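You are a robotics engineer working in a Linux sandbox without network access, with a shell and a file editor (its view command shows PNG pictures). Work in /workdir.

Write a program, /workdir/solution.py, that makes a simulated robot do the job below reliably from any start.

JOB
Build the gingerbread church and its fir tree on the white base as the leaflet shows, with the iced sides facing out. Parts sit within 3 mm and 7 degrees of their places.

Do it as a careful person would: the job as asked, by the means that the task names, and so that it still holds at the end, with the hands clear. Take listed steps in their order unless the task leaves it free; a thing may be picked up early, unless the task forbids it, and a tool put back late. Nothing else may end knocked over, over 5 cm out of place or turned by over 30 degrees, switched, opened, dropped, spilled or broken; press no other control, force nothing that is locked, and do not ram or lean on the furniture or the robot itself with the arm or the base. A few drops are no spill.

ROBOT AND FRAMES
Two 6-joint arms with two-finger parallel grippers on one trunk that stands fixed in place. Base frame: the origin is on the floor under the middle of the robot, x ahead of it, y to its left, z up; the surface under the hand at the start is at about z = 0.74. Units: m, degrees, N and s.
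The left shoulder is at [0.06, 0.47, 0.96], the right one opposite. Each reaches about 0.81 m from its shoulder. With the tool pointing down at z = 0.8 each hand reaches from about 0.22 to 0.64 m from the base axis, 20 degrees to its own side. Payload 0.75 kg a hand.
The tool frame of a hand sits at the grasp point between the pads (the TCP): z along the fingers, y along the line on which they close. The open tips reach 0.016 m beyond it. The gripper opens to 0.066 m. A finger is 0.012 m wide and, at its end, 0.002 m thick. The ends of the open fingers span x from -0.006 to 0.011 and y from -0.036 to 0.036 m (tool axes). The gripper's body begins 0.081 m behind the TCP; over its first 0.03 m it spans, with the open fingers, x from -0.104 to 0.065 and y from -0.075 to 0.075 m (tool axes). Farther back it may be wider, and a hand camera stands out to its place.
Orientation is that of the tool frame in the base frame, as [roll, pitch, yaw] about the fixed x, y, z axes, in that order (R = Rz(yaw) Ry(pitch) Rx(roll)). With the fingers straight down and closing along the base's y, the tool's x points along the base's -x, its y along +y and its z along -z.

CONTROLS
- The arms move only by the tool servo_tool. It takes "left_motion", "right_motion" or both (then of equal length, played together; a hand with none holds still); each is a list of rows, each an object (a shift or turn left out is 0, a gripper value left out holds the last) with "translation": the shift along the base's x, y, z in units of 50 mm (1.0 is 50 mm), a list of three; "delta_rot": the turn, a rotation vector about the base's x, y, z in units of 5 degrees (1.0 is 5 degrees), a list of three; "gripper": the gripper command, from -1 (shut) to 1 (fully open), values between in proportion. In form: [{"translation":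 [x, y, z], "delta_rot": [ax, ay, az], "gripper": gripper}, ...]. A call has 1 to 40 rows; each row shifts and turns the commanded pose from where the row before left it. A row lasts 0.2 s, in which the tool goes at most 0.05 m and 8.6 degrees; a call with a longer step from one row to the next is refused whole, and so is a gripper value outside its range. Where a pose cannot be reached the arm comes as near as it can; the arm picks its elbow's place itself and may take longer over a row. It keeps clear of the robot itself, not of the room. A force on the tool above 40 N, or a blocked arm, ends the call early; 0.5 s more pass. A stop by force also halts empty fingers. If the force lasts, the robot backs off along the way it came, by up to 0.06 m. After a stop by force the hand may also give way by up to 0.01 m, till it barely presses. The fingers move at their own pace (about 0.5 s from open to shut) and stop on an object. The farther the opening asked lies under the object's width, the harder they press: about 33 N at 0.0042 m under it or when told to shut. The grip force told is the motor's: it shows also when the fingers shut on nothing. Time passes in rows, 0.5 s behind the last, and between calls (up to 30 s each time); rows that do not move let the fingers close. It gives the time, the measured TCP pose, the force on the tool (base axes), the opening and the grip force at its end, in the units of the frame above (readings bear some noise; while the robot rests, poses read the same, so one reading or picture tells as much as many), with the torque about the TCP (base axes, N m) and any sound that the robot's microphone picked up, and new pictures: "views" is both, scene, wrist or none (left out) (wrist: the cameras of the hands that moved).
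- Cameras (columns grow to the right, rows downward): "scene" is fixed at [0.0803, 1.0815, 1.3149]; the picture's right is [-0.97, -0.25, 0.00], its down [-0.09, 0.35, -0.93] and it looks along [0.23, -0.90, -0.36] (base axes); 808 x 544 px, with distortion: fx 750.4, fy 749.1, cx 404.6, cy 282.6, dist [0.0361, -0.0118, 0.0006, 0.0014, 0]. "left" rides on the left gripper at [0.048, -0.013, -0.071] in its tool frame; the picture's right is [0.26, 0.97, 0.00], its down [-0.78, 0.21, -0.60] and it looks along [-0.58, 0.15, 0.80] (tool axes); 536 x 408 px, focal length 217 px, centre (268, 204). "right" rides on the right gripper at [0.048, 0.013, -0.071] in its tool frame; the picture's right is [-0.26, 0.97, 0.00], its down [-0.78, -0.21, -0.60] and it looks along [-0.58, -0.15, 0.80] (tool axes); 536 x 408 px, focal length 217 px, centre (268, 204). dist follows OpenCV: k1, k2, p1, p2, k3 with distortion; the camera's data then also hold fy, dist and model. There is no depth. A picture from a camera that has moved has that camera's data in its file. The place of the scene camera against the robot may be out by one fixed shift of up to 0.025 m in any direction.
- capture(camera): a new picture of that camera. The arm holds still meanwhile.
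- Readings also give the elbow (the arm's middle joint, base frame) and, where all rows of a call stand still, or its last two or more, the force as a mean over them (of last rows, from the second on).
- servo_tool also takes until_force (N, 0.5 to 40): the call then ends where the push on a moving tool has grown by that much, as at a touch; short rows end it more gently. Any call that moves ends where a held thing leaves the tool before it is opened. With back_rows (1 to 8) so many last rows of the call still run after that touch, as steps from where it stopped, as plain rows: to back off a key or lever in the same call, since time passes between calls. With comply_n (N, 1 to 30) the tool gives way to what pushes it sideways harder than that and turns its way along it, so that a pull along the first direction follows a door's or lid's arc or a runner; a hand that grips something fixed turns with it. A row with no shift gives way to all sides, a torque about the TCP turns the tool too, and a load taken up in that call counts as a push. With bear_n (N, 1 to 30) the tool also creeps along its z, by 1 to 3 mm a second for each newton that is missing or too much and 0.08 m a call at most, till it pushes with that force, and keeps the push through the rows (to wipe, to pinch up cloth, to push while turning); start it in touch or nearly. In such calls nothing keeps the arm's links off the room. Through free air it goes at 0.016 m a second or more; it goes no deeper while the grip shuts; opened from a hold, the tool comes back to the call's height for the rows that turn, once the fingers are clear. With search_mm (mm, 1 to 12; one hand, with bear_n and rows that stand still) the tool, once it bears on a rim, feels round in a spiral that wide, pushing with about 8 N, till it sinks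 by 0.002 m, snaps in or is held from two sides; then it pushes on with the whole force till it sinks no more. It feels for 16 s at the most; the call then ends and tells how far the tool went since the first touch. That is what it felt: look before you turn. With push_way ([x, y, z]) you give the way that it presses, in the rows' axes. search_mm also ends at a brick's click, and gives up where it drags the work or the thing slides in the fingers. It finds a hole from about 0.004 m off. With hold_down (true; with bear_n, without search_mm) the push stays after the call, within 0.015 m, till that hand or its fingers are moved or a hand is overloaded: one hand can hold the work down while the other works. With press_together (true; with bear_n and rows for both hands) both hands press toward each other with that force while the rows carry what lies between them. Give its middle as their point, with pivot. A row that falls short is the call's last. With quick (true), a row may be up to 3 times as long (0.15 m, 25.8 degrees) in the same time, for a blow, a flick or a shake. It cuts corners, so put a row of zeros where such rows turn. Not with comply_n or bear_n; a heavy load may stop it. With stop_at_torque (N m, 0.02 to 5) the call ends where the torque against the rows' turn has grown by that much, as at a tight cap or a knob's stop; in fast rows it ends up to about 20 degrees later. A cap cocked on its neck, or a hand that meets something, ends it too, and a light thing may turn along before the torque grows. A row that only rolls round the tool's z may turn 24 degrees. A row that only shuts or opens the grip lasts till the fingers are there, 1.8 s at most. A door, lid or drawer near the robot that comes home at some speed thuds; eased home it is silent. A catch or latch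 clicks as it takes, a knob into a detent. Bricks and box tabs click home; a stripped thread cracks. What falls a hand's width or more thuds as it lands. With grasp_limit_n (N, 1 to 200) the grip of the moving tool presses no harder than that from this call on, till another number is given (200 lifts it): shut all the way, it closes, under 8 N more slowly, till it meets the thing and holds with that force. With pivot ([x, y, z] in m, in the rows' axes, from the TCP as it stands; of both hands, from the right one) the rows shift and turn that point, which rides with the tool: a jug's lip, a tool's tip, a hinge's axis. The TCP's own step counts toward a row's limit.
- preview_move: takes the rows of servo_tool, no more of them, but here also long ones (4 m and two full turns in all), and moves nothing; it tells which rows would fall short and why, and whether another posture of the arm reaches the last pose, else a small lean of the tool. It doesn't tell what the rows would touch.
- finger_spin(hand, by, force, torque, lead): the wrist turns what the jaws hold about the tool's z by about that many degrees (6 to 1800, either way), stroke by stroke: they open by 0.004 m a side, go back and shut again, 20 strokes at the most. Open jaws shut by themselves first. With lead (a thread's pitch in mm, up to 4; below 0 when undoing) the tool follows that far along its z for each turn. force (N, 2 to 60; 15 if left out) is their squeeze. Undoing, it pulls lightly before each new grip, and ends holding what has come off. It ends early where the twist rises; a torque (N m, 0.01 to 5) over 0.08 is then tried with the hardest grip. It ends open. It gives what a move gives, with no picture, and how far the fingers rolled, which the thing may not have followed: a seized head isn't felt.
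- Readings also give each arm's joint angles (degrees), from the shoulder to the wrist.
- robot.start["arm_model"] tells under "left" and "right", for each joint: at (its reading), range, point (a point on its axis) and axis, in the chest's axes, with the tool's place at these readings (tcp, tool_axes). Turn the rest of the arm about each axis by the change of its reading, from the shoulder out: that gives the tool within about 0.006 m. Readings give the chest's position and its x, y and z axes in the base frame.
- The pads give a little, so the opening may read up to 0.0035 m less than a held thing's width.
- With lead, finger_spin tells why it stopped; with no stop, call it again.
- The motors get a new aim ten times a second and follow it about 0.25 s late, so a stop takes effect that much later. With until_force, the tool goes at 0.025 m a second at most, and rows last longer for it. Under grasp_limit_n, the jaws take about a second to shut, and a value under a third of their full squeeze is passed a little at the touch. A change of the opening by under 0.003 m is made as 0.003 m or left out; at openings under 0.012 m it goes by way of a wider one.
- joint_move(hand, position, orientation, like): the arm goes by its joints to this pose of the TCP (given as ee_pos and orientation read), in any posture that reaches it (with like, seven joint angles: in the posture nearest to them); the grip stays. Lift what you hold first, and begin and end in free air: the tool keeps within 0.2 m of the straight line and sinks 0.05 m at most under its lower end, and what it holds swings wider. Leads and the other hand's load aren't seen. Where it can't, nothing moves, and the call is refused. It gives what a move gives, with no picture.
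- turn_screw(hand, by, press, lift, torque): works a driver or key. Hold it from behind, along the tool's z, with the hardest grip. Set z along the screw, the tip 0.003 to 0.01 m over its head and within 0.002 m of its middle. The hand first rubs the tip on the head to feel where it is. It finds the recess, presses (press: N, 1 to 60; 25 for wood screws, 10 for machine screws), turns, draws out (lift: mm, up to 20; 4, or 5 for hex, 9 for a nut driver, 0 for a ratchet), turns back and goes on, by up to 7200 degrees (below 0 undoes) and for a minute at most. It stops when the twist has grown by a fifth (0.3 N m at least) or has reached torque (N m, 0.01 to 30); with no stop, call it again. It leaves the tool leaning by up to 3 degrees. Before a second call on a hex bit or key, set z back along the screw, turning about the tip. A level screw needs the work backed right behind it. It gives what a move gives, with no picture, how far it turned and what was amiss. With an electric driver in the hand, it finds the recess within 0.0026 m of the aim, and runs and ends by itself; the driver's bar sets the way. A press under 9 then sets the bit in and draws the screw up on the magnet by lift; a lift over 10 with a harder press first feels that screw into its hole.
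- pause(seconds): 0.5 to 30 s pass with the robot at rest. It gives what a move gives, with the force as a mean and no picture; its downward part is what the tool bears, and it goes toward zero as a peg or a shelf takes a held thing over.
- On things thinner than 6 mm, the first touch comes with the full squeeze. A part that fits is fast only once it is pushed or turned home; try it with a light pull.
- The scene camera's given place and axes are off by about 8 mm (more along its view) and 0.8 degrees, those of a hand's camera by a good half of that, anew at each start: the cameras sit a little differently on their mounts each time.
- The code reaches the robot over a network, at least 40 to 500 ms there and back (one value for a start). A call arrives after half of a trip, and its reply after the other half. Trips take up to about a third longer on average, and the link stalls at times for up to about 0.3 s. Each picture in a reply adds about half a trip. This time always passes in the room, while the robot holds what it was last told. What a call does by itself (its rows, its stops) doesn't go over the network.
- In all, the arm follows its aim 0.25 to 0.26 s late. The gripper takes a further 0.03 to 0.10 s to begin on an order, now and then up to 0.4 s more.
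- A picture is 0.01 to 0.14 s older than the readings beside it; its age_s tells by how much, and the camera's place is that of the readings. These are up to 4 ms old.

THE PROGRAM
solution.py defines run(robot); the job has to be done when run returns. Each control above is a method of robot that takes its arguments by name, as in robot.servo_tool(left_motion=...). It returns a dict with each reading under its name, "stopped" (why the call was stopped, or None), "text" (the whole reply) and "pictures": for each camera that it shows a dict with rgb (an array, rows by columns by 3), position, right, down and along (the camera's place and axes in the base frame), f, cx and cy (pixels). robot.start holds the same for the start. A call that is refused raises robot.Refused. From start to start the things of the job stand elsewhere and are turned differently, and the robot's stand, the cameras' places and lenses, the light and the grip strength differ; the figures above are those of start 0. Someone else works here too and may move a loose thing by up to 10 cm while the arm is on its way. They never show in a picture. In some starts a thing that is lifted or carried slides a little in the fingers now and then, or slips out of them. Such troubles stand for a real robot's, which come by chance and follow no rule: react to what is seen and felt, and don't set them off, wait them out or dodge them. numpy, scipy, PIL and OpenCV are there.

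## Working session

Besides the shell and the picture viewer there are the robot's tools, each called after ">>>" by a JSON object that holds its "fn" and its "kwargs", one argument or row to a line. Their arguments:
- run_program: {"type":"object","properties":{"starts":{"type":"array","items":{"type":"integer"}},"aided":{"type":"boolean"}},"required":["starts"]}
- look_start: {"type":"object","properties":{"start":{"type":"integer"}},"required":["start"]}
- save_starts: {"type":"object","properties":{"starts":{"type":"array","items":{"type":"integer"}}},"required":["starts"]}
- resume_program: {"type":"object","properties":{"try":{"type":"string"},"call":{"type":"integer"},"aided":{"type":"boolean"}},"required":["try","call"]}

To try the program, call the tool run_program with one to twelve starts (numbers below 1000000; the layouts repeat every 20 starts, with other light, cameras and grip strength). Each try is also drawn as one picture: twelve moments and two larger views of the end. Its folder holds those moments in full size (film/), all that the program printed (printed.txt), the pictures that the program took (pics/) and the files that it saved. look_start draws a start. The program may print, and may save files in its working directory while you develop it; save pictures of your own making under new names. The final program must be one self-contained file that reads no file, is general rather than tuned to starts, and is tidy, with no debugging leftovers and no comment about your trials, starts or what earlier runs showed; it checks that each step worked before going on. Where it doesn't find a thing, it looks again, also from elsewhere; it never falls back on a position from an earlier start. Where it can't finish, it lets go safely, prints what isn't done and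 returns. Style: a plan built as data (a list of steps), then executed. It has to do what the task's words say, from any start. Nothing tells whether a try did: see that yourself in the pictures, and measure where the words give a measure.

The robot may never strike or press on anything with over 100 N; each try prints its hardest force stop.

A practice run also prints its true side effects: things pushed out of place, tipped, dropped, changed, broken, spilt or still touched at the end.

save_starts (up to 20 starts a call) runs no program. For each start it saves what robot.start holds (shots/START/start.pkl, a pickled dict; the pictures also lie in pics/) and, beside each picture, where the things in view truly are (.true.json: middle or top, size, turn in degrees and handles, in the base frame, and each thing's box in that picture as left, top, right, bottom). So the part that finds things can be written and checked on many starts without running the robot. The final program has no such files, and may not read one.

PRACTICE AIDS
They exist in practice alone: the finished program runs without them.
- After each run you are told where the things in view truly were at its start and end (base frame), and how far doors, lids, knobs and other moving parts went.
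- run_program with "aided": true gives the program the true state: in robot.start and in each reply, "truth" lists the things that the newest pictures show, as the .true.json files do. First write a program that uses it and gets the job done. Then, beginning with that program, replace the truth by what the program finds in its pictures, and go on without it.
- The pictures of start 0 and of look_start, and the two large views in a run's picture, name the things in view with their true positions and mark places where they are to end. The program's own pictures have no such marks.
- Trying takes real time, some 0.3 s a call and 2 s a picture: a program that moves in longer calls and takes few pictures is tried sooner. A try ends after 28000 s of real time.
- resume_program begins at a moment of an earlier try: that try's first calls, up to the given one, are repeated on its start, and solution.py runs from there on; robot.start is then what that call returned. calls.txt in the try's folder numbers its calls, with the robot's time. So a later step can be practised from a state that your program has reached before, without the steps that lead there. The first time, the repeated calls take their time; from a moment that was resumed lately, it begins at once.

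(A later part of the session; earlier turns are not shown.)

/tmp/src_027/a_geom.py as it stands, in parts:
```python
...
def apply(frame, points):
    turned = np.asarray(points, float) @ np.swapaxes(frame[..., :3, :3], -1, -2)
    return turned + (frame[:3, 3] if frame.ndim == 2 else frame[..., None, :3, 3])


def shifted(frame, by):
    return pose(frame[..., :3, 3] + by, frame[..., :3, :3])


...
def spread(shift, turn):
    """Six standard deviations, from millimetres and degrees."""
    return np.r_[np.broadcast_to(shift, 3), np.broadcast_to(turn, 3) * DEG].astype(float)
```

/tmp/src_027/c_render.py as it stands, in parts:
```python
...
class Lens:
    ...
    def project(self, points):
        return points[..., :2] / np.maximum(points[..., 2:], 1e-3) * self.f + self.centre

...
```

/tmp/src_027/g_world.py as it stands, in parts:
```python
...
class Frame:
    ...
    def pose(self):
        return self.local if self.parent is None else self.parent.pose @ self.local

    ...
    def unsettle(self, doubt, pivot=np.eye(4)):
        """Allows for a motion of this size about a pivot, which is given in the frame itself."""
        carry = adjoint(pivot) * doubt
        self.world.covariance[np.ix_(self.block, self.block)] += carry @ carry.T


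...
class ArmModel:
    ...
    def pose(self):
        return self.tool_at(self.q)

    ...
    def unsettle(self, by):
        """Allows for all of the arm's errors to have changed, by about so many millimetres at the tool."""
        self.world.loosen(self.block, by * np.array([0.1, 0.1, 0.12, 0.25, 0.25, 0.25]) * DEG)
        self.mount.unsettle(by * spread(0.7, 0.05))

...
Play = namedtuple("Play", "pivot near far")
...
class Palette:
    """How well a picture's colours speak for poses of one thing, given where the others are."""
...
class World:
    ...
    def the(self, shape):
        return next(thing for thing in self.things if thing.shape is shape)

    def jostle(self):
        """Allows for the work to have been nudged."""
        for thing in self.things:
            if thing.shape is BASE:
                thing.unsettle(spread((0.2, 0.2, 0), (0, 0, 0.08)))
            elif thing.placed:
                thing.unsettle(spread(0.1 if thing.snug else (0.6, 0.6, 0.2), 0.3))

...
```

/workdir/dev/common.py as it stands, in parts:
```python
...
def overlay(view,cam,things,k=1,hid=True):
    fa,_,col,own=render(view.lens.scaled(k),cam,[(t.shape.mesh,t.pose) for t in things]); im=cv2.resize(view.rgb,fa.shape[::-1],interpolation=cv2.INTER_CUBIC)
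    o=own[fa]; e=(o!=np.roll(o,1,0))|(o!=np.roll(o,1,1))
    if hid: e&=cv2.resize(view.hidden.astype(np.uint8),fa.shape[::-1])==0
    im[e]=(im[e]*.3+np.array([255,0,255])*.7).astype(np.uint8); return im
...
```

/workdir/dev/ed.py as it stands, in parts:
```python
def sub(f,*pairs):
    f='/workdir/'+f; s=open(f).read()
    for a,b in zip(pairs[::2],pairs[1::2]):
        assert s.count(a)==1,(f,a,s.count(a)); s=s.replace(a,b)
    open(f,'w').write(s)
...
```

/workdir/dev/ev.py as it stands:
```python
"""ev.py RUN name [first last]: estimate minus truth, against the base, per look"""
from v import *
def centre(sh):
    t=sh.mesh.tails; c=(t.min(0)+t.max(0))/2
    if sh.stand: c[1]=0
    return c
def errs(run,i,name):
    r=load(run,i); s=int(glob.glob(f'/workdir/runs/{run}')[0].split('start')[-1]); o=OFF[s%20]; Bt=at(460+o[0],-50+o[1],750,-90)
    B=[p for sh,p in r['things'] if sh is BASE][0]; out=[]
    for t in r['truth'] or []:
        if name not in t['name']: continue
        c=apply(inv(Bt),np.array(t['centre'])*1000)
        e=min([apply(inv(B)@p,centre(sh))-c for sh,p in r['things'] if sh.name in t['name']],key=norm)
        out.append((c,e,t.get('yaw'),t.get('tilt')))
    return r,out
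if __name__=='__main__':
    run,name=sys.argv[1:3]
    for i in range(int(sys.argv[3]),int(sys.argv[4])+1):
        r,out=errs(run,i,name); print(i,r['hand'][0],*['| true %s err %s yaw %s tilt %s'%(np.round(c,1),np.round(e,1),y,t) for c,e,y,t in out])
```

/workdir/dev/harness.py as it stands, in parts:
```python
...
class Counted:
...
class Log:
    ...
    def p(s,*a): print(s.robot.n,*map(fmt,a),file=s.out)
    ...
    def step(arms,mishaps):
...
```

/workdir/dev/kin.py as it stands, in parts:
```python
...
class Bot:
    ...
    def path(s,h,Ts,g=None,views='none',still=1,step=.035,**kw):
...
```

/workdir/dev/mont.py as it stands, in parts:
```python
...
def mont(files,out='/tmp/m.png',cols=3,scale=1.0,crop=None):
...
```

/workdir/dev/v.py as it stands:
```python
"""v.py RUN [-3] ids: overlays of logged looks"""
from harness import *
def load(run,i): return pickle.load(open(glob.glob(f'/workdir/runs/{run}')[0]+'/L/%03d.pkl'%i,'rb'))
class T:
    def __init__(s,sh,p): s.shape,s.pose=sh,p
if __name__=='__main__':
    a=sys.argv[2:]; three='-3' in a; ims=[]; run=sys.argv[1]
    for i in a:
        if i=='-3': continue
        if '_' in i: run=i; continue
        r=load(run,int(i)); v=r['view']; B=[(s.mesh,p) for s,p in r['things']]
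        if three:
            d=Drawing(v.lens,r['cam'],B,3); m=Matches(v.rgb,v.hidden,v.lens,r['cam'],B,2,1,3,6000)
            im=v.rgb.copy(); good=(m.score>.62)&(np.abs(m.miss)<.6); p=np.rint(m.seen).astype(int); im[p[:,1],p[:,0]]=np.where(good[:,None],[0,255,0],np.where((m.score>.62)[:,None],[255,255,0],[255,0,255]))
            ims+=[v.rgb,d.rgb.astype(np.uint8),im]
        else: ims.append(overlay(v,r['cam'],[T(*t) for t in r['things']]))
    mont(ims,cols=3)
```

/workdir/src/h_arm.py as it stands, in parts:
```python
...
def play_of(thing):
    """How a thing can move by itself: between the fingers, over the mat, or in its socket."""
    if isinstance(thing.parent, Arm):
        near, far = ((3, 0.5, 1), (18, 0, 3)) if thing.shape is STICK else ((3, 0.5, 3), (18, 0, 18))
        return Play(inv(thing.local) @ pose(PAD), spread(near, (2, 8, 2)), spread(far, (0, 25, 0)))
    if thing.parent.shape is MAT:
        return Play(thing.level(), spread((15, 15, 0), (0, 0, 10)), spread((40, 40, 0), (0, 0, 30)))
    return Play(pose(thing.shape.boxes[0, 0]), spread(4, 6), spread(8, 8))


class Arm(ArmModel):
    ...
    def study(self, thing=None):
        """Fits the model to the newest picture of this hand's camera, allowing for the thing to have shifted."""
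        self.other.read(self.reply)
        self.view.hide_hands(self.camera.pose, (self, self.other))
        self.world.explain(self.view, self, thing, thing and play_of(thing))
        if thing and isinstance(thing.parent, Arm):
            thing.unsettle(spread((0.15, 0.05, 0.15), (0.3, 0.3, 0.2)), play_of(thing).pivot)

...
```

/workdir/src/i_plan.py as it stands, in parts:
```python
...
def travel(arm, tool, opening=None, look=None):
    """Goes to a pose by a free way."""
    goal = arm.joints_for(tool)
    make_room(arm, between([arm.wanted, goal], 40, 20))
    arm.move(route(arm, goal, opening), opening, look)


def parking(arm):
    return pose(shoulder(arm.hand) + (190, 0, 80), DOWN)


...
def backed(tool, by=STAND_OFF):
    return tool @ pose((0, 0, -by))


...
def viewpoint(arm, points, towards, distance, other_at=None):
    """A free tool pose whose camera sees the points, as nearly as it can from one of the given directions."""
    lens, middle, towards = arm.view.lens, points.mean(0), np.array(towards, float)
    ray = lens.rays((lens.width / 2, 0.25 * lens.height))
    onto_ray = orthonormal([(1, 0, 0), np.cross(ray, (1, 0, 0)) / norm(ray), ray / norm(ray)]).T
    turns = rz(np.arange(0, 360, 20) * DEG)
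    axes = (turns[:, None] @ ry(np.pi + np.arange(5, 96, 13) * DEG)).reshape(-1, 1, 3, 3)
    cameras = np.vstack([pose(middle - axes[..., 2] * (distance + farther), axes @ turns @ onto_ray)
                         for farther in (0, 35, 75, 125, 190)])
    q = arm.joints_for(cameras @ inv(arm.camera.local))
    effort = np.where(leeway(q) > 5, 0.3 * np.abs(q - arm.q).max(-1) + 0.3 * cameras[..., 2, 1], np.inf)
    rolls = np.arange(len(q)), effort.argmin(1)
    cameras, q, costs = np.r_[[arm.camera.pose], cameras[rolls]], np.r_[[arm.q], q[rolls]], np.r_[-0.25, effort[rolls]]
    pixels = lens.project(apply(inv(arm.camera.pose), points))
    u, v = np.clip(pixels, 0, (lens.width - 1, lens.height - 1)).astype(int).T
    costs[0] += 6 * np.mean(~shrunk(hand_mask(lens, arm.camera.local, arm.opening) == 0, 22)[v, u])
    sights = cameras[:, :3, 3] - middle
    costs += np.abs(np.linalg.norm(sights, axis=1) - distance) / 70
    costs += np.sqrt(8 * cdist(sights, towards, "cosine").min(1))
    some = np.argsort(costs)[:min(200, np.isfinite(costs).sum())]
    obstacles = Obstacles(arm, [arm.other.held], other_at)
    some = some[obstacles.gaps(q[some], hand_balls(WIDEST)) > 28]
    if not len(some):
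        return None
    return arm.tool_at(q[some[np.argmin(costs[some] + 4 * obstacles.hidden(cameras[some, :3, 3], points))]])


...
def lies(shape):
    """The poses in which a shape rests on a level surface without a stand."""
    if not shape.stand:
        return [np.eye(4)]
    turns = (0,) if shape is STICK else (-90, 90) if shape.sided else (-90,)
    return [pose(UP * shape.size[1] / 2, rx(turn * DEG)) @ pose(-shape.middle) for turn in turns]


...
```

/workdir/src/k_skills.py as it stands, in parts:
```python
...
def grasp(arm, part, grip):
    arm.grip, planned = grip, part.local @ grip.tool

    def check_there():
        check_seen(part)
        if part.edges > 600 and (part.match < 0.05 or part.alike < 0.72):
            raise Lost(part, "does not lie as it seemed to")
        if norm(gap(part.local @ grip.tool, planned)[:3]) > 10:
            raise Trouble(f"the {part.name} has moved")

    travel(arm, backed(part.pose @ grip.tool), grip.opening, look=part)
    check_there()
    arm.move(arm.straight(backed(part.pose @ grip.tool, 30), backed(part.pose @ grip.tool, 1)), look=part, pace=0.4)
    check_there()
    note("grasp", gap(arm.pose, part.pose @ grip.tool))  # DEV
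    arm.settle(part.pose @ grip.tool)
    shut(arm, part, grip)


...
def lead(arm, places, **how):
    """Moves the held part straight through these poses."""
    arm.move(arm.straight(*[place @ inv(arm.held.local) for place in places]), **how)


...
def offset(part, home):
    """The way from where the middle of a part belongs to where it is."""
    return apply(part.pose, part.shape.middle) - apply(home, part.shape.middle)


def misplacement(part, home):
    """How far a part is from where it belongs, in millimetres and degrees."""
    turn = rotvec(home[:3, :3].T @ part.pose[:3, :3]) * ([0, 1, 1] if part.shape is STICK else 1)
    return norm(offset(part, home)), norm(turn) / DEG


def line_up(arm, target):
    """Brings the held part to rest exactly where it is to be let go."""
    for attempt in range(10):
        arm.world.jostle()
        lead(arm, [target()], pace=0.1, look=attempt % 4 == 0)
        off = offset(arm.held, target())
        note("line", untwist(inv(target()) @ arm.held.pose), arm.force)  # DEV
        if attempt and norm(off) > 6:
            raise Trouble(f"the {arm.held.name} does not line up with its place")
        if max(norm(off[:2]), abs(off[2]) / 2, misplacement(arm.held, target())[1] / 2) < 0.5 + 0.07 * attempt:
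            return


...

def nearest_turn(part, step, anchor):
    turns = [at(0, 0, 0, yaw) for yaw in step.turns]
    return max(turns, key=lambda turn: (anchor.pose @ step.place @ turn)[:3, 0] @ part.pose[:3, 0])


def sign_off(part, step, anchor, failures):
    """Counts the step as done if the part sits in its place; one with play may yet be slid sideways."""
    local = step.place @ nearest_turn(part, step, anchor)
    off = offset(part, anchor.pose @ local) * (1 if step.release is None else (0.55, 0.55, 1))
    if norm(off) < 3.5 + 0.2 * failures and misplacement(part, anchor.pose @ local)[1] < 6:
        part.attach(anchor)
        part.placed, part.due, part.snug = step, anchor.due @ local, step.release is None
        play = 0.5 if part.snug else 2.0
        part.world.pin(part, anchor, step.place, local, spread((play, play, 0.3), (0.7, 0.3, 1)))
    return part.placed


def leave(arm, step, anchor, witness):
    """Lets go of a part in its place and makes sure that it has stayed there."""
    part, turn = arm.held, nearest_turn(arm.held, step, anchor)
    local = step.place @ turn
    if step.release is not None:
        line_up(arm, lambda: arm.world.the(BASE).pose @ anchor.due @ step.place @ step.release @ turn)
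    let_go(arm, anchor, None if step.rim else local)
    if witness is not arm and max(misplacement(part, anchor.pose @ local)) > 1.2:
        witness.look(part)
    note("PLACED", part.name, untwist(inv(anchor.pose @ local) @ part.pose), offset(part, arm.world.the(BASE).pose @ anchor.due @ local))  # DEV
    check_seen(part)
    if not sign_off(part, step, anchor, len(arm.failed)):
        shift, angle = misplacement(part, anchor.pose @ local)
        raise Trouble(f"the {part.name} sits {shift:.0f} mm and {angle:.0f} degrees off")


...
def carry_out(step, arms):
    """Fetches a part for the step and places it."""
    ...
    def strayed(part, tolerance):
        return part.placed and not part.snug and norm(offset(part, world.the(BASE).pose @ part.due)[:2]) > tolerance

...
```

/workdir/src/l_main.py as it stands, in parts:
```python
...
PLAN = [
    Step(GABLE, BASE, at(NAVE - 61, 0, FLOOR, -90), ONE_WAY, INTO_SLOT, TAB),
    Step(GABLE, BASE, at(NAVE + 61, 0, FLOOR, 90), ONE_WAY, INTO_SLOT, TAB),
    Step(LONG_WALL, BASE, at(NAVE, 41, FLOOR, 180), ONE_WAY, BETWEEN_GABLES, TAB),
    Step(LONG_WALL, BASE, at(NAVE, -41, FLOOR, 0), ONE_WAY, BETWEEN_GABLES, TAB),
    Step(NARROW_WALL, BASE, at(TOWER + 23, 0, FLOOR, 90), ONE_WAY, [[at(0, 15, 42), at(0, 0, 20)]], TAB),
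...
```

View /tmp/m.png

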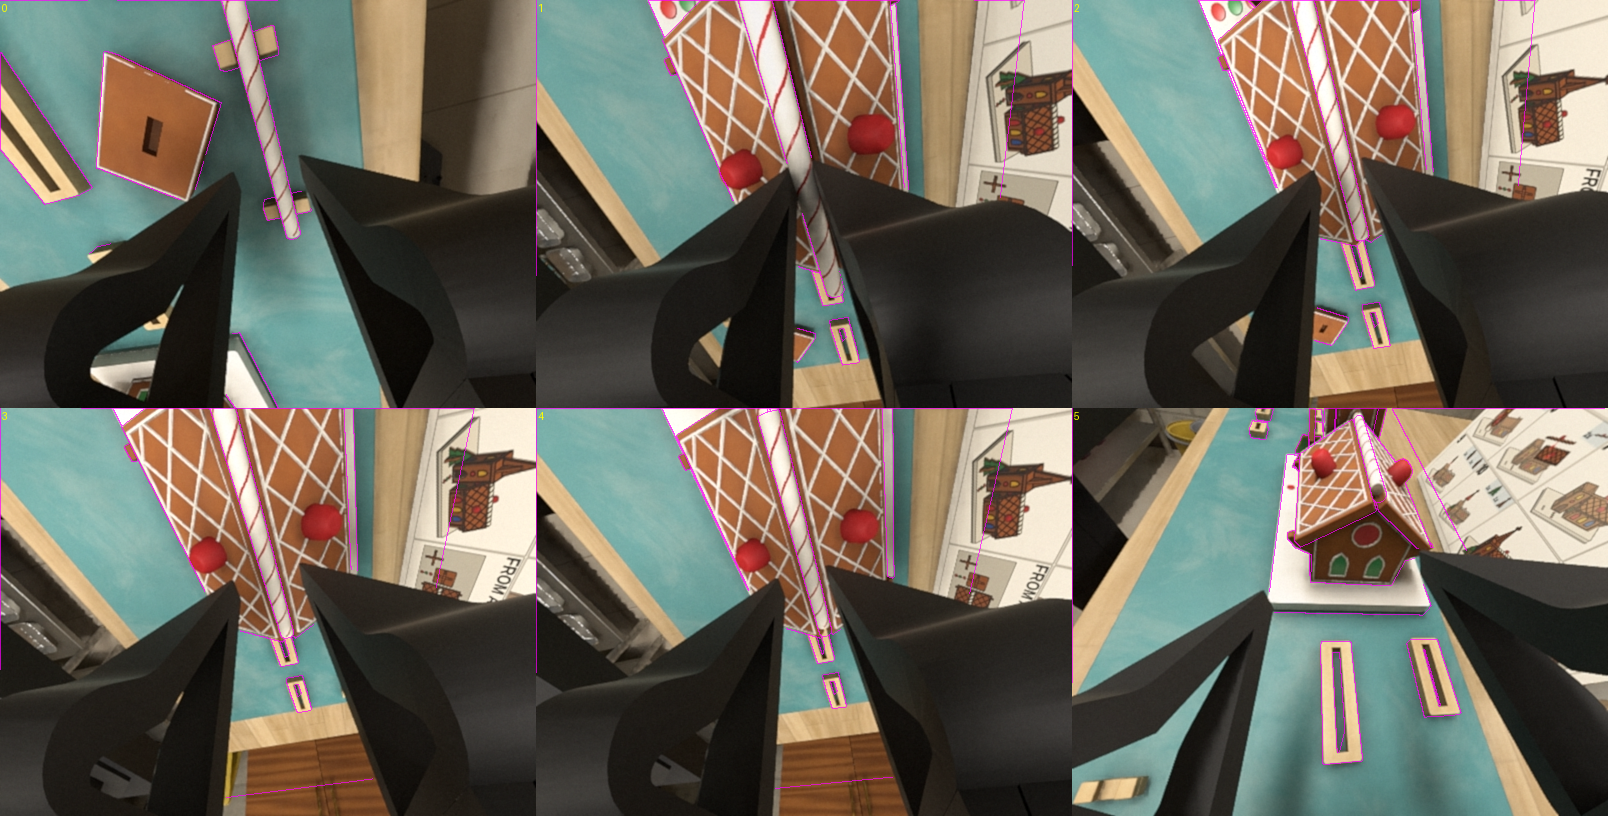

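```bash
cd /workdir && cat > /tmp/e3.py <<'E'
import sys; sys.path.insert(0,'dev')
from ed import *
sub('src/h_arm.py','''    return Play(pose(thing.shape.boxes[0, 0]), spread(4, 6), spread(8, 8))''','''    if thing.shape is STICK:
        return Play(np.eye(4), spread((4, 1, 0.2), (0, 0.2, 1)), spread((12, 3, 0), (0, 0, 2)))
    return Play(pose(thing.shape.boxes[0, 0]), spread(4, 6), spread(8, 8))''',
"between the fingers, over the mat, or in its socket.","between the fingers, over the mat, along its groove or in its socket.")
sub('src/k_skills.py','''def nearest_turn(''','''def gauge(arm, stick):
    """Looks down on the stick with both ends in view, as only they show how far along its groove it lies."""
    tool = viewpoint(arm, apply(stick.pose, [(-65, 0, 5), (65, 0, 5)]), [UP], 170, [parking(arm.other)])
    if tool is not None:
        travel(arm, tool, WIDEST, look=True)
        slides = pose(np.outer(np.linspace(-16, 16, 65), (1, 0, 0)))
        worth = Palette(arm.view, arm.camera.pose, stick, 700).worth(stick.pose @ slides)
        stick.local = stick.local @ slides[np.convolve(worth, np.ones(5), "same").argmax()]
        note("gauge", stick.local[:3, 3])  # DEV
        stick.unsettle(spread((2, 0, 0), 0))
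        arm.study()


def nearest_turn(''',
'''    if witness is not arm and max(misplacement(part, anchor.pose @ local)) > 1.2:
''','''    if part.shape is STICK:
        gauge(arm, part)
    elif witness is not arm and max(misplacement(part, anchor.pose @ local)) > 1.2:
''',
'''            travel(arm, backed(part.pose @ grip.tool), grip.opening, look=part)
            if strayed(part, tolerance):''','''            if part.shape is STICK:
                gauge(arm, part)
            else:
                travel(arm, backed(part.pose @ grip.tool), grip.opening, look=part)
            if strayed(part, tolerance):''')
E
python /tmp/e3.py; cat > solution.py <<'E'
import sys; sys.path.insert(0,'/workdir/dev')
from harness import *
import k_skills
def run(robot):
    robot=Counted(robot); log=Log(robot)
    arms,first,robot.n=pickle.load(open('/workdir/runs/029_start53/state10.pkl','rb'))
    for a in arms: a.robot=robot
    w=arms[0].world; line=k_skills.line_up; D=[0]
    k_skills.line_up=lambda arm,t:line(arm,lambda:shifted(t(),np.array([0,D[0],0])))
    g=k_skills.gauge
    def gg(arm,s):
        s.local=s.local@pose((np.random.uniform(-7,7),0,0)); log.p('EVENT before',s.local[:3,3]); g(arm,s); log.p('EVENT after',s.local[:3,3],[t['centre'] for t in arm.reply['truth'] if 'stick' in t['name'] or 'roof' in t['name']])
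    k_skills.gauge=gg
    try:
        carry_out(PLAN[10],arms); s=w.the(STICK); a=arms[1]; grip=a.grip
        for d in (4,0,-5,0,7,0):
            D[0]=d; s.placed=False; w.jostle()
            try: grasp(a,s,grip); leave(a,PLAN[10],w.the(BASE),a)
            except Trouble as t: log.p('TROUBLE',t)
    except Exception: traceback.print_exc(file=log.out)
E
```

```text
(no output)
```

>>> {"fn": "resume_program", "kwargs": {
  "try": "029_start53",
  "call": 256,
  "aided": true
}}

```text
start 53: the program ran to its end; ended at 892 s after 84 calls; force stops 0; side effects: none; picture: runs/030_start53/film.png
truly, at the start (base frame, m): gingerbread gable wall middle [0.58, -0.32, 0.802], turned -90.0 degrees; gingerbread gable wall middle [0.58, -0.465, 0.802], turned -90.0 degrees; gingerbread long wall middle [0.49, -0.335, 0.785], turned -90.0 degrees; gingerbread long wall middle [0.49, -0.475, 0.785], turned -90.0 degrees; gingerbread narrow tower wall middle [0.58, 0.29, 0.813], turned -90.0 degrees; gingerbread narrow tower wall middle [0.58, 0.205, 0.813], turned -90.0 degrees; gingerbread wide tower wall middle [0.58, 0.115, 0.813], turned -90.0 degrees; gingerbread wide tower wall middle [0.475, 0.275, 0.813], turned -90.0 degrees; gingerbread spire foot middle [0.475, 0.12, 0.779], turned -90.0 degrees; gingerbread spire top middle [0.475, 0.195, 0.804], turned -90.0 degrees; gingerbread fir tree foot middle [0.365, 0.16, 0.777], turned -90.0 degrees; gingerbread fir tree top middle [0.365, 0.26, 0.787], turned -90.0 degrees; gingerbread roof middle [0.35, -0.2, 0.762], turned -90.0 degrees; gingerbread roof middle [0.35, -0.01, 0.762], turned -90.0 degrees; peppermint stick middle [0.345, -0.43, 0.763], turned -90.0 degrees; gingerbread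 tower lid middle [0.408, -0.449, 0.757], turned 142.0 degrees
truly, at the end (base frame, m): gingerbread gable wall middle [0.511, -0.219, 0.808], turned 0.0 degrees; gingerbread gable wall middle [0.511, -0.097, 0.808], turned 180.0 degrees; gingerbread long wall middle [0.469, -0.158, 0.791], turned -90.0 degrees; gingerbread narrow tower wall middle [0.511, -0.073, 0.819], turned 1.0 degrees; gingerbread narrow tower wall middle [0.51, -0.027, 0.819], turned -180.0 degrees; gingerbread wide tower wall middle [0.484, -0.05, 0.819], turned -90.0 degrees; gingerbread wide tower wall middle [0.537, -0.05, 0.819], turned 90.0 degrees; gingerbread spire foot middle [0.475, 0.12, 0.779], turned -90.0 degrees; gingerbread spire top middle [0.475, 0.195, 0.804], turned -90.0 degrees; gingerbread fir tree foot middle [0.365, 0.16, 0.777], turned -90.0 degrees; gingerbread fir tree top middle [0.365, 0.26, 0.787], turned -90.0 degrees; gingerbread roof middle [0.476, -0.154, 0.85], turned -90.0 degrees; gingerbread roof middle [0.546, -0.155, 0.85], turned -90.0 degrees; peppermint stick middle [0.511, -0.149, 0.867], turned 90.0 degrees; gingerbread tower lid middle [0.408, -0.449, 0.757], turned 142.0 degrees; slotted church base middle [0.51, -0.1, 0.759], turned -90.0 degrees
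```

```bash
cd /workdir; grep -E "^[0-9]" runs/030_start53/out.txt | grep -v " line " | cut -c1-190; python dev/ev.py 030_start53 stick 0 54
```

```text
256 transfer 1.5 peppermint stick right [0. 0. 3.] t10
257 #0 r t686/8 peppermint stick 457 0.70 4539 0.98 | 0.85 0.70 0.71
258 #1 r t690/15 peppermint stick 477 0.53 7565 0.93 | 0.66 0.53 0.54
258 grasp [-1.25 -0.60 -0.23 | -0.07 0.03 0.02]
259 STOP False stopped in row 2 (right hand): the held thing left the tool; the commanded pose is now the measured one time: 694.0
259 shut 1.75 8.40 17.50
260 #2 r t696/29 peppermint stick 386 0.60 6720 0.94 | 0.80 0.60 0.63
261 #3 r t704/48 peppermint stick 388 0.67 6854 0.93 | 0.86 0.67 0.67 0.53
264 #4 r t714/69 peppermint stick 377 0.43 6914 0.93 | 0.84 0.43 0.54 0.63
264 above [2.74 -0.56 16.55 | -0.25 -0.27 -0.31]
265 #5 r t718/79 peppermint stick 406 0.71 6787 0.93 | 0.81 0.71 0.70
270 #6 r t727/106 peppermint stick 488 0.76 4108 0.99 | 0.90 0.76 0.77
270 EVENT before [ 52.1  -0.1 116.6]
271 #7 r t731/111 peppermint stick 344 0.70 2723 1.00 | 0.93
271 gauge [ 57.1  -0.1 116.6]
271 #8 r t731/112 peppermint stick 373 0.74 2781 1.00 | 0.93
271 EVENT after [ 57.8  -0.1 116.5] [[0.475, -0.158, 0.85], [0.545, -0.158, 0.85], [0.51, -0.158, 0.867]]
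271 PLACED peppermint stick [-0.24 -0.14 -0.28 | -0.15 -0.04 -0.22] [-0.1  0.2 -0.3]
272 #9 r t734/120 peppermint stick 455 0.75 4448 0.98 | 0.89 0.75 0.74
273 #10 r t738/127 peppermint stick 515 0.68 7684 0.93 | 0.78 0.68 0.70
273 grasp [-0.05 -1.16 0.96 | 0.08 0.16 -0.23]
275 shut 1.75 9.90 6.30
276 #11 r t744/141 peppermint stick 373 0.35 6796 0.93 | 0.81 0.01 0.18 0.35 TAKEN [16.90 0.25 -3.65 | 0.46 3.03 0.01]
280 #12 r t751/162 peppermint stick 425 0.56 6766 0.93 | 0.82 0.37 0.56 TAKEN [-1.13 0.04 -0.12 | 1.83 -2.76 0.07] 0.54
285 #13 r t761/193 peppermint stick 456 0.71 4397 0.98 | 0.91 0.71 0.71 0.73
285 EVENT before [ 52.9   0.3 116.7]
286 #14 r t766/200 peppermint stick 351 0.64 2761 0.91 | 0.93
286 gauge [ 68.2   0.2 116.6]
286 #15 r t766/200 peppermint stick 353 0.76 2672 1.00 | 0.94
286 EVENT after [ 67.7   0.2 116.5] [[0.476, -0.156, 0.85], [0.546, -0.156, 0.85], [0.511, -0.168, 0.867]]
286 PLACED peppermint stick [9.73 0.19 -0.34 | -0.07 -0.01 -0.00] [ 0.2 -9.7 -0.4]
286 TROUBLE the peppermint stick sits 10 mm and 0 degrees off
287 #16 r t768/206 peppermint stick 473 0.74 4578 0.98 | 0.89 0.74 0.74
288 #17 r t772/213 peppermint stick 549 0.69 7664 0.93 | 0.77 0.69 0.70
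288 grasp [-0.56 -0.46 1.26 | -0.21 0.29 -0.32]
289 shut 1.75 10.30 6.80
290 #18 r t778/228 peppermint stick 433 0.59 6624 0.93 | 0.53 0.55 0.48 0.59 TAKEN [1.12 -0.04 -0.10 | 0.47 1.45 0.27] 0.56
294 #19 r t785/246 peppermint stick 403 0.36 6598 0.93 | 0.75 0.36 0.39
297 #20 r t792/259 peppermint stick 467 0.72 4333 0.98 | 0.88 0.72 0.72
297 EVENT before [ 52.7   0.1 116.7]
298 #21 r t796/265 peppermint stick 356 0.71 2722 1.00 | 0.92
298 gauge [ 58.2  -0.2 116.6]
298 #22 r t796/265 peppermint stick 358 0.73 2776 1.00 | 0.93
298 EVENT after [ 57.7  -0.4 116.4] [[0.475, -0.155, 0.85], [0.546, -0.155, 0.852], [0.51, -0.158, 0.867]]
298 PLACED peppermint stick [-0.29 -0.36 -0.41 | -0.11 0.14 0.01] [-0.4  0.3 -0.4]
299 #23 r t798/271 peppermint stick 452 0.69 4580 0.98 | 0.88 0.69 0.70
300 #24 r t803/279 peppermint stick 521 0.69 7573 0.93 | 0.78 0.69 0.68
300 grasp [0.33 0.39 2.21 | 0.03 0.31 -0.19]
302 shut 1.75 9.10 3.70
303 #25 r t809/294 peppermint stick 323 0.47 6795 0.92 | 0.49 0.51 0.00 0.25 0.03 0.47 TAKEN [-2.45 -0.26 -3.69 | 1.23 2.16 -0.67]
307 #26 r t817/312 peppermint stick 444 0.48 7109 0.93 | 0.72 0.22 0.37 TAKEN [-0.59 -0.17 -1.04 | -0.95 3.49 0.36] 0.48 TAKEN [-2.60 -0.08 -2.09 | 0.08 5.48 0.83]
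311 #27 r t826/332 peppermint stick 472 0.72 4384 0.98 | 0.90 0.72 0.73
311 EVENT before [ 55.   -0.1 116.8]
312 #28 r t830/337 peppermint stick 351 0.74 2704 1.00 | 0.91
312 gauge [ 62.5   0.  116.8]
312 #29 r t830/337 peppermint stick 368 0.73 2793 0.99 | 0.92
312 EVENT after [ 62.8   0.  116.8] [[0.476, -0.154, 0.85], [0.546, -0.155, 0.85], [0.51, -0.157, 0.867]]
312 PLACED peppermint stick [4.82 0.05 -0.02 | -0.07 0.18 -0.04] [ 0.  -4.8 -0. ]
313 #30 r t832/343 peppermint stick 465 0.72 4535 0.97 | 0.89 0.72 0.74
314 #31 r t836/350 peppermint stick 531 0.69 7501 0.94 | 0.78 0.69 0.67 0.68
314 grasp [-0.37 -0.90 2.62 | -0.24 -0.13 -0.11]
316 shut 1.75 9.50 4.30
317 #32 r t843/365 peppermint stick 398 0.53 7010 0.93 | 0.79 0.22 0.43 TAKEN [1.96 -0.37 -0.39 | -0.10 1.83 0.78] 0.53 TAKEN [14.66 0.21 -3.03 | 0.42 -2.17 0.56]
321 #33 r t850/390 peppermint stick 259 0.11 7130 0.93 | 0.84 0.11 0.12 0.03
325 #34 r t857/413 peppermint stick 233 0.06 7113 0.93 | 0.82 0.06 0.05 0.00
328 #35 r t864/434 peppermint stick 454 0.72 4335 0.97 | 0.90 0.72 0.72
328 EVENT before [ 59.3  -0.4 116.8]
329 #36 r t868/439 peppermint stick 339 0.70 2735 1.00 | 0.93
329 gauge [ 63.2  -0.6 116.7]
329 #37 r t868/440 peppermint stick 347 0.75 2773 1.00 | 0.94
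329 EVENT after [ 62.5  -0.7 116.6] [[0.475, -0.154, 0.85], [0.545, -0.156, 0.85], [0.51, -0.163, 0.867]]
329 PLACED peppermint stick [4.45 -0.69 -0.22 | -0.12 -0.11 0.08] [-0.7 -4.5 -0.2]
330 #38 r t871/445 peppermint stick 471 0.71 4623 0.98 | 0.89 0.71 0.73
331 #39 r t875/452 peppermint stick 533 0.68 7695 0.93 | 0.78 0.68 0.69 0.67
331 grasp [1.46 -2.82 0.68 | -0.34 0.22 -0.47]
334 shut 1.75 9.10 4.20
335 #40 r t882/465 peppermint stick 615 0.06 6406 0.92 | 0.80 0.06 0.26
339 #41 r t888/478 peppermint stick 421 0.37 6809 0.92 | 0.79 0.02 0.01 0.37 TAKEN [12.64 -0.06 -4.45 | -0.36 0.24 0.32]
340 TROUBLE the peppermint stick slipped out of the fingers
0 r | true [ 330. -165.   13.] err [-0.1 -0.7  0.4] yaw -90.0 tilt 0
1 r | true [ 330. -165.   13.] err [-0.2 -0.9  0.4] yaw -90.0 tilt 0
2 r | true [ 330. -166.   41.] err [-0.6 -1.2  0.6] yaw -90.0 tilt 0
3 r | true [ 66.   0. 151.] err [ 0.4 -0.1  0.3] yaw 90.0 tilt 1
4 r | true [ 61.   0. 133.] err [-0.3 -0.6  0.4] yaw 90.0 tilt 0
5 r | true [ 59.   1. 121.] err [-0.3 -0.7  0.1] yaw 90.0 tilt 0
6 r | true [ 58.   0. 117.] err [-0.2 -0.1 -0.4] yaw 90.0 tilt 3
7 r | true [ 58.   0. 117.] err [-5.9 -0.1 -0.4] yaw 90.0 tilt 3
8 r | true [ 58.   0. 117.] err [-0.2 -0.1 -0.5] yaw 90.0 tilt 3
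9 r | true [ 58.   0. 117.] err [-0.2 -0.1 -0.3] yaw 90.0 tilt 3
10 r | true [ 58.   0. 117.] err [-0.2 -0.1 -0.3] yaw 90.0 tilt 3
11 r | true [ 53.   1. 124.] err [-14.7  -0.5   3.2] yaw 91.0 tilt 23
12 r | true [ 68.   0. 121.] err [-13.2   0.3   0.9] yaw 90.0 tilt 24
13 r | true [ 68.   1. 117.] err [-12.9  -0.7  -0.3] yaw 90.0 tilt 13
14 r | true [ 68.   1. 117.] err [-14.8  -0.8  -0.4] yaw 90.0 tilt 13
15 r | true [ 68.   1. 117.] err [-0.3 -0.8 -0.5] yaw 90.0 tilt 13
16 r | true [ 68.   1. 117.] err [-0.3 -0.8 -0.5] yaw 90.0 tilt 13
17 r | true [ 68.   1. 117.] err [-0.2 -0.8 -0.5] yaw 90.0 tilt 13
18 r | true [ 57.   0. 125.] err [-0.1  0.4 -3.6] yaw 91.0 tilt 19
19 r | true [ 58.   1. 128.] err [-0.4 -0.3 -3.8] yaw 90.0 tilt 20
20 r | true [ 58.   0. 117.] err [-1.   0.1 -0.3] yaw 90.0 tilt 13
21 r | true [ 58.   0. 117.] err [-5.3 -0.2 -0.3] yaw 90.0 tilt 13
22 r | true [ 58.   0. 117.] err [-0.3 -0.4 -0.6] yaw 90.0 tilt 13
23 r | true [ 58.   0. 117.] err [-0.4 -0.3 -0.4] yaw 90.0 tilt 13
24 r | true [ 58.   0. 117.] err [-0.5 -0.3 -0.4] yaw 90.0 tilt 13
25 r | true [ 61.   1. 131.] err [ 3.5 -0.7 -4.5] yaw 91.0 tilt 27
26 r | true [ 59.   1. 129.] err [ 6.2 -0.5 -3.6] yaw 90.0 tilt 28
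27 r | true [ 57.   0. 117.] err [ 4.8 -0.1 -0.2] yaw 90.0 tilt 32
28 r | true [ 57.   0. 117.] err [-2.   0.  -0.2] yaw 90.0 tilt 32
29 r | true [ 57.   0. 117.] err [ 5.8  0.  -0.2] yaw 90.0 tilt 32
30 r | true [ 57.   0. 117.] err [ 5.3  0.1 -0.2] yaw 90.0 tilt 32
31 r | true [ 57.   0. 117.] err [ 5.3  0.1 -0.3] yaw 90.0 tilt 32
32 r | true [ 52.   0. 125.] err [-7.4  0.   1.8] yaw 89.0 tilt 30
33 r | true [ 64.  -1. 121.] err [-8.  -0.5  2. ] yaw 91.0 tilt 29
34 r | true [ 64.   0. 121.] err [-7.9 -0.9  1.9] yaw 91.0 tilt 29
35 r | true [ 63.   0. 117.] err [-6.5 -0.4 -0.3] yaw 90.0 tilt 10
36 r | true [ 63.   0. 117.] err [-3.3 -0.6 -0.3] yaw 90.0 tilt 10
37 r | true [ 63.   0. 117.] err [-0.5 -0.7 -0.4] yaw 90.0 tilt 10
38 r | true [ 63.   0. 117.] err [-0.7 -0.7 -0.2] yaw 90.0 tilt 10
39 r | true [ 63.   0. 117.] err [-0.7 -0.7 -0.2] yaw 90.0 tilt 10
40 r | true [ 49.   0. 130.] err [ 1.1 -0.7 -7.1] yaw 90.0 tilt 9
41 r | true [ 49.   1. 131.] err [-10.4  -0.4  -0.2] yaw 90.0 tilt 9Traceback (most recent call last):
  File "/workdir/dev/ev.py", line 19, in <module>
    r,out=errs(run,i,name); print(i,r['hand'][0],*['| true %s err %s yaw %s tilt %s'%(np.round(c,1),np.round(e,1),y,t) for c,e,y,t in out])
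          ~~~~^^^^^^^^^^^^
  File "/workdir/dev/ev.py", line 8, in errs
    r=load(run,i); s=int(glob.glob(f'/workdir/runs/{run}')[0].split('start')[-1]); o=OFF[s%20]; Bt=at(460+o[0],-50+o[1],750,-90)
  File "/workdir/dev/v.py", line 3, in load
    def load(run,i): return pickle.load(open(glob.glob(f'/workdir/runs/{run}')[0]+'/L/%03d.pkl'%i,'rb'))
                                        ~~~~^^^^^^^^^^^^^^^^^^^^^^^^^^^^^^^^^^^^^^^^^^^^^^^^^^^^^^^^^^^
FileNotFoundError: [Errno 2] No such file or directory: '/workdir/runs/030_start53/L/042.pkl'
```

```bash
cd /workdir && python - <<'E'
import sys; sys.path.insert(0,'dev')
from v import *
ims=[]
for i in (8,15,22,29,37):
    r=load('030_start53',i); v=r['view']; ims.append(overlay(v,r['cam'],[T(*t) for t in r['things']]) if i!=8 else v.rgb)
r=load('030_start53',29); ims.append(r['view'].rgb)
mont(ims,cols=3)
E
```

```text
(no output)
```

View /tmp/m.png

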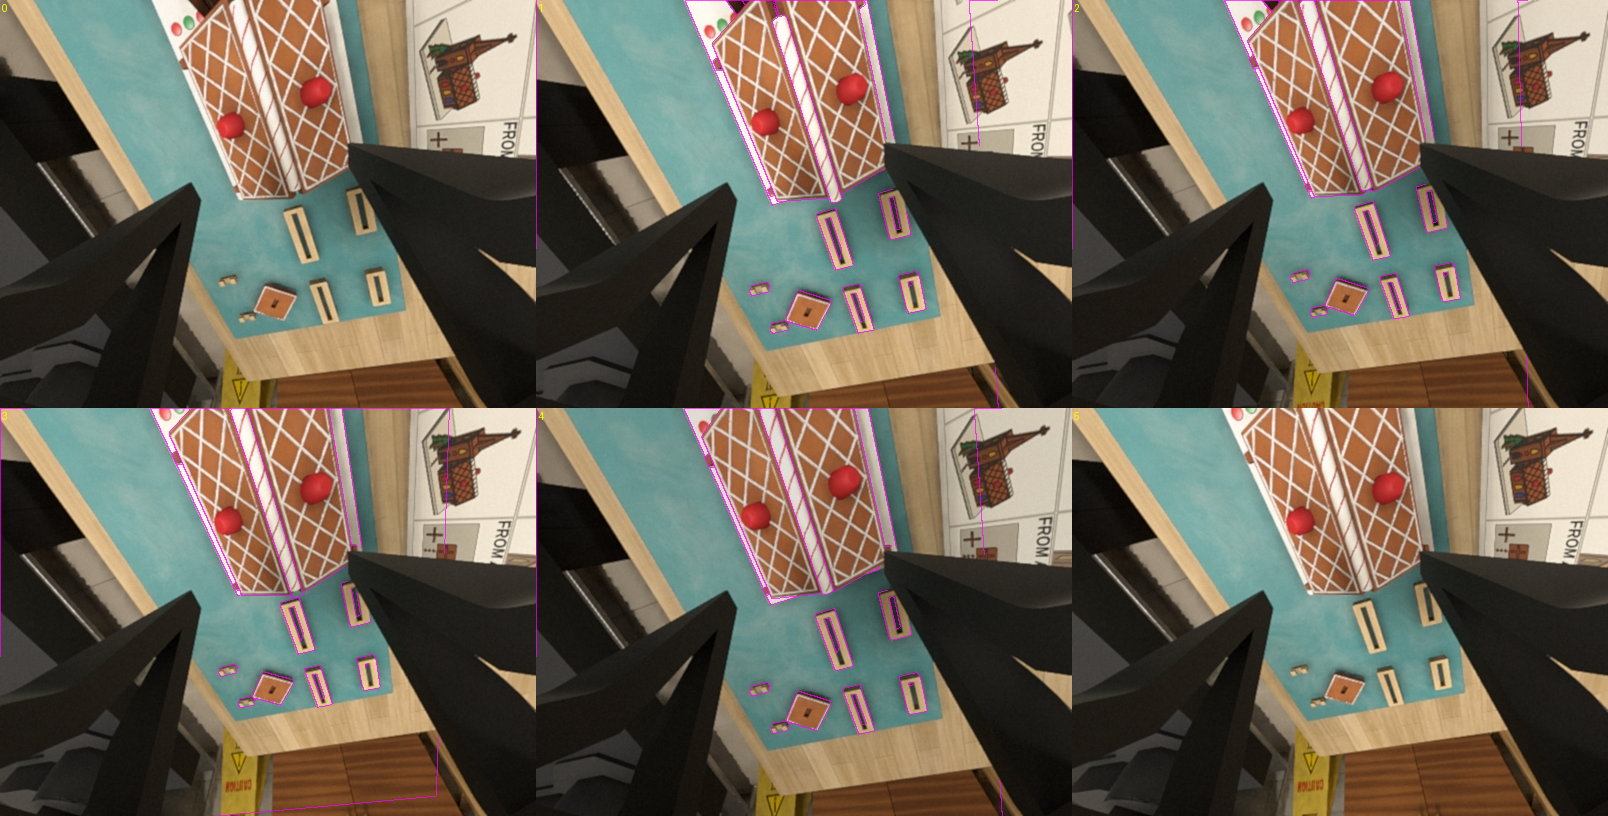

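```bash
cd /workdir && cat > /tmp/e4.py <<'E'
import sys; sys.path.insert(0,'dev')
from ed import *
sub('src/i_plan.py','''    rolls = np.arange(len(q)), effort.argmin(1)
''','''    effort += 4 * (lens.project((points - cameras[..., None, :3, 3]) @ cameras[..., :3, :3])[..., 1] < 30).mean(-1)
    rolls = np.arange(len(q)), effort.argmin(1)
''')
sub('src/k_skills.py','''                gauge(arm, part)
            else:
''','''                gauge(arm, part)
                grip = grip._replace(tool=backed(grip.tool, 3))  # keeps the fingertips off the roofs
            else:
''',
"        lead(arm, [target()], pace=0.1, look=attempt % 4 == 0)","        lead(arm, [target()], pace=0.1, look=attempt % 4 == 0 and arm.held.shape is not STICK)",
'''    off = offset(part, anchor.pose @ local) * (1 if step.release is None else (0.55, 0.55, 1))
''','''    sideways = 1 if step.release is None else 0.15 if part.shape is STICK else 0.55
    off = offset(part, anchor.pose @ local) * (sideways, sideways, 1)
''')
sub('solution.py',"grip=a.grip\n","grip=a.grip._replace(tool=backed(a.grip.tool,3))\n","(4,0,-5,0,7,0)","(4,0,-5,0,7,0,-9,0)")
E
python /tmp/e4.py; sed -n 1,40p src/c_render.py
```

```text
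from a_geom import *  # DEV

# ---------------------------------------------------------------- drawing the model


class Face:
    """A flat patch of one colour; loops that run the other way round are holes. Rounded ones are not shaded."""

    def __init__(self, loops, colour, rounded=False):
        self.loops = [np.array(loop, float) for loop in loops]
        first = self.loops[0]
        normal = np.cross(first, np.roll(first, -1, 0)).sum(0)
        self.normal, self.colour, self.rounded = normal / norm(normal), colour, rounded


class Mesh:
    """Faces packed into arrays."""

    def __init__(self, faces):
        self.faces = faces
        self.tails = np.vstack([loop for f in faces for loop in f.loops])
        self.heads = np.vstack([np.roll(loop, -1, 0) for f in faces for loop in f.loops])
        self.cuts = np.cumsum([0] + [sum(map(len, f.loops)) for f in faces])
        self.normals = np.array([f.normal for f in faces])
        self.colours = np.array([f.colour for f in faces], float)
        self.rounded = np.array([f.rounded for f in faces])


class Lens:
    def __init__(self, f, cx, cy, width, height):
        self.f, self.centre, self.width, self.height = f, np.array([cx, cy]), width, height

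    def scaled(self, k):
        cx, cy = (self.centre + 0.5) * k - 0.5
        return Lens(self.f * k, cx, cy, int(self.width * k), int(self.height * k))

    def project(self, points):
        return points[..., :2] / np.maximum(points[..., 2:], 1e-3) * self.f + self.centre

    def rays(self, pixels):
```

>>> {"fn": "resume_program", "kwargs": {
  "try": "029_start53",
  "call": 256,
  "aided": true
}}

```text
start 53: the program ran to its end; ended at 821 s after 52 calls; force stops 0; side effects: church gable left is still touched; picture: runs/031_start53/film.png
truly, at the start (base frame, m): gingerbread gable wall middle [0.58, -0.32, 0.802], turned -90.0 degrees; gingerbread gable wall middle [0.58, -0.465, 0.802], turned -90.0 degrees; gingerbread long wall middle [0.49, -0.335, 0.785], turned -90.0 degrees; gingerbread long wall middle [0.49, -0.475, 0.785], turned -90.0 degrees; gingerbread narrow tower wall middle [0.58, 0.29, 0.813], turned -90.0 degrees; gingerbread narrow tower wall middle [0.58, 0.205, 0.813], turned -90.0 degrees; gingerbread wide tower wall middle [0.58, 0.115, 0.813], turned -90.0 degrees; gingerbread wide tower wall middle [0.475, 0.275, 0.813], turned -90.0 degrees; gingerbread spire foot middle [0.475, 0.12, 0.779], turned -90.0 degrees; gingerbread spire top middle [0.475, 0.195, 0.804], turned -90.0 degrees; gingerbread fir tree foot middle [0.365, 0.16, 0.777], turned -90.0 degrees; gingerbread fir tree top middle [0.365, 0.26, 0.787], turned -90.0 degrees; gingerbread roof middle [0.35, -0.2, 0.762], turned -90.0 degrees; gingerbread roof middle [0.35, -0.01, 0.762], turned -90.0 degrees; peppermint stick middle [0.345, -0.43, 0.763], turned -90.0 degrees; gingerbread tower lid middle [0.408, -0.449, 0.757], turned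 142.0 degrees
truly, at the end (base frame, m): gingerbread gable wall middle [0.511, -0.217, 0.808], turned 0.0 degrees; gingerbread gable wall middle [0.51, -0.095, 0.808], turned 180.0 degrees; gingerbread long wall middle [0.469, -0.157, 0.792], turned -90.0 degrees; gingerbread narrow tower wall middle [0.511, -0.073, 0.819], turned 1.0 degrees; gingerbread narrow tower wall middle [0.51, -0.027, 0.819], turned -180.0 degrees; gingerbread wide tower wall middle [0.484, -0.05, 0.819], turned -90.0 degrees; gingerbread wide tower wall middle [0.537, -0.05, 0.819], turned 90.0 degrees; gingerbread spire foot middle [0.475, 0.12, 0.779], turned -90.0 degrees; gingerbread spire top middle [0.475, 0.195, 0.804], turned -90.0 degrees; gingerbread fir tree foot middle [0.365, 0.16, 0.777], turned -90.0 degrees; gingerbread fir tree top middle [0.365, 0.26, 0.787], turned -90.0 degrees; gingerbread roof middle [0.475, -0.151, 0.851], turned -89.0 degrees; gingerbread roof middle [0.546, -0.155, 0.851], turned -89.0 degrees; peppermint stick middle [0.51, -0.147, 0.867], turned 91.0 degrees; gingerbread tower lid middle [0.408, -0.449, 0.757], turned 142.0 degrees; slotted church base middle [0.51, -0.1, 0.759], turned -90.0 degrees
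```

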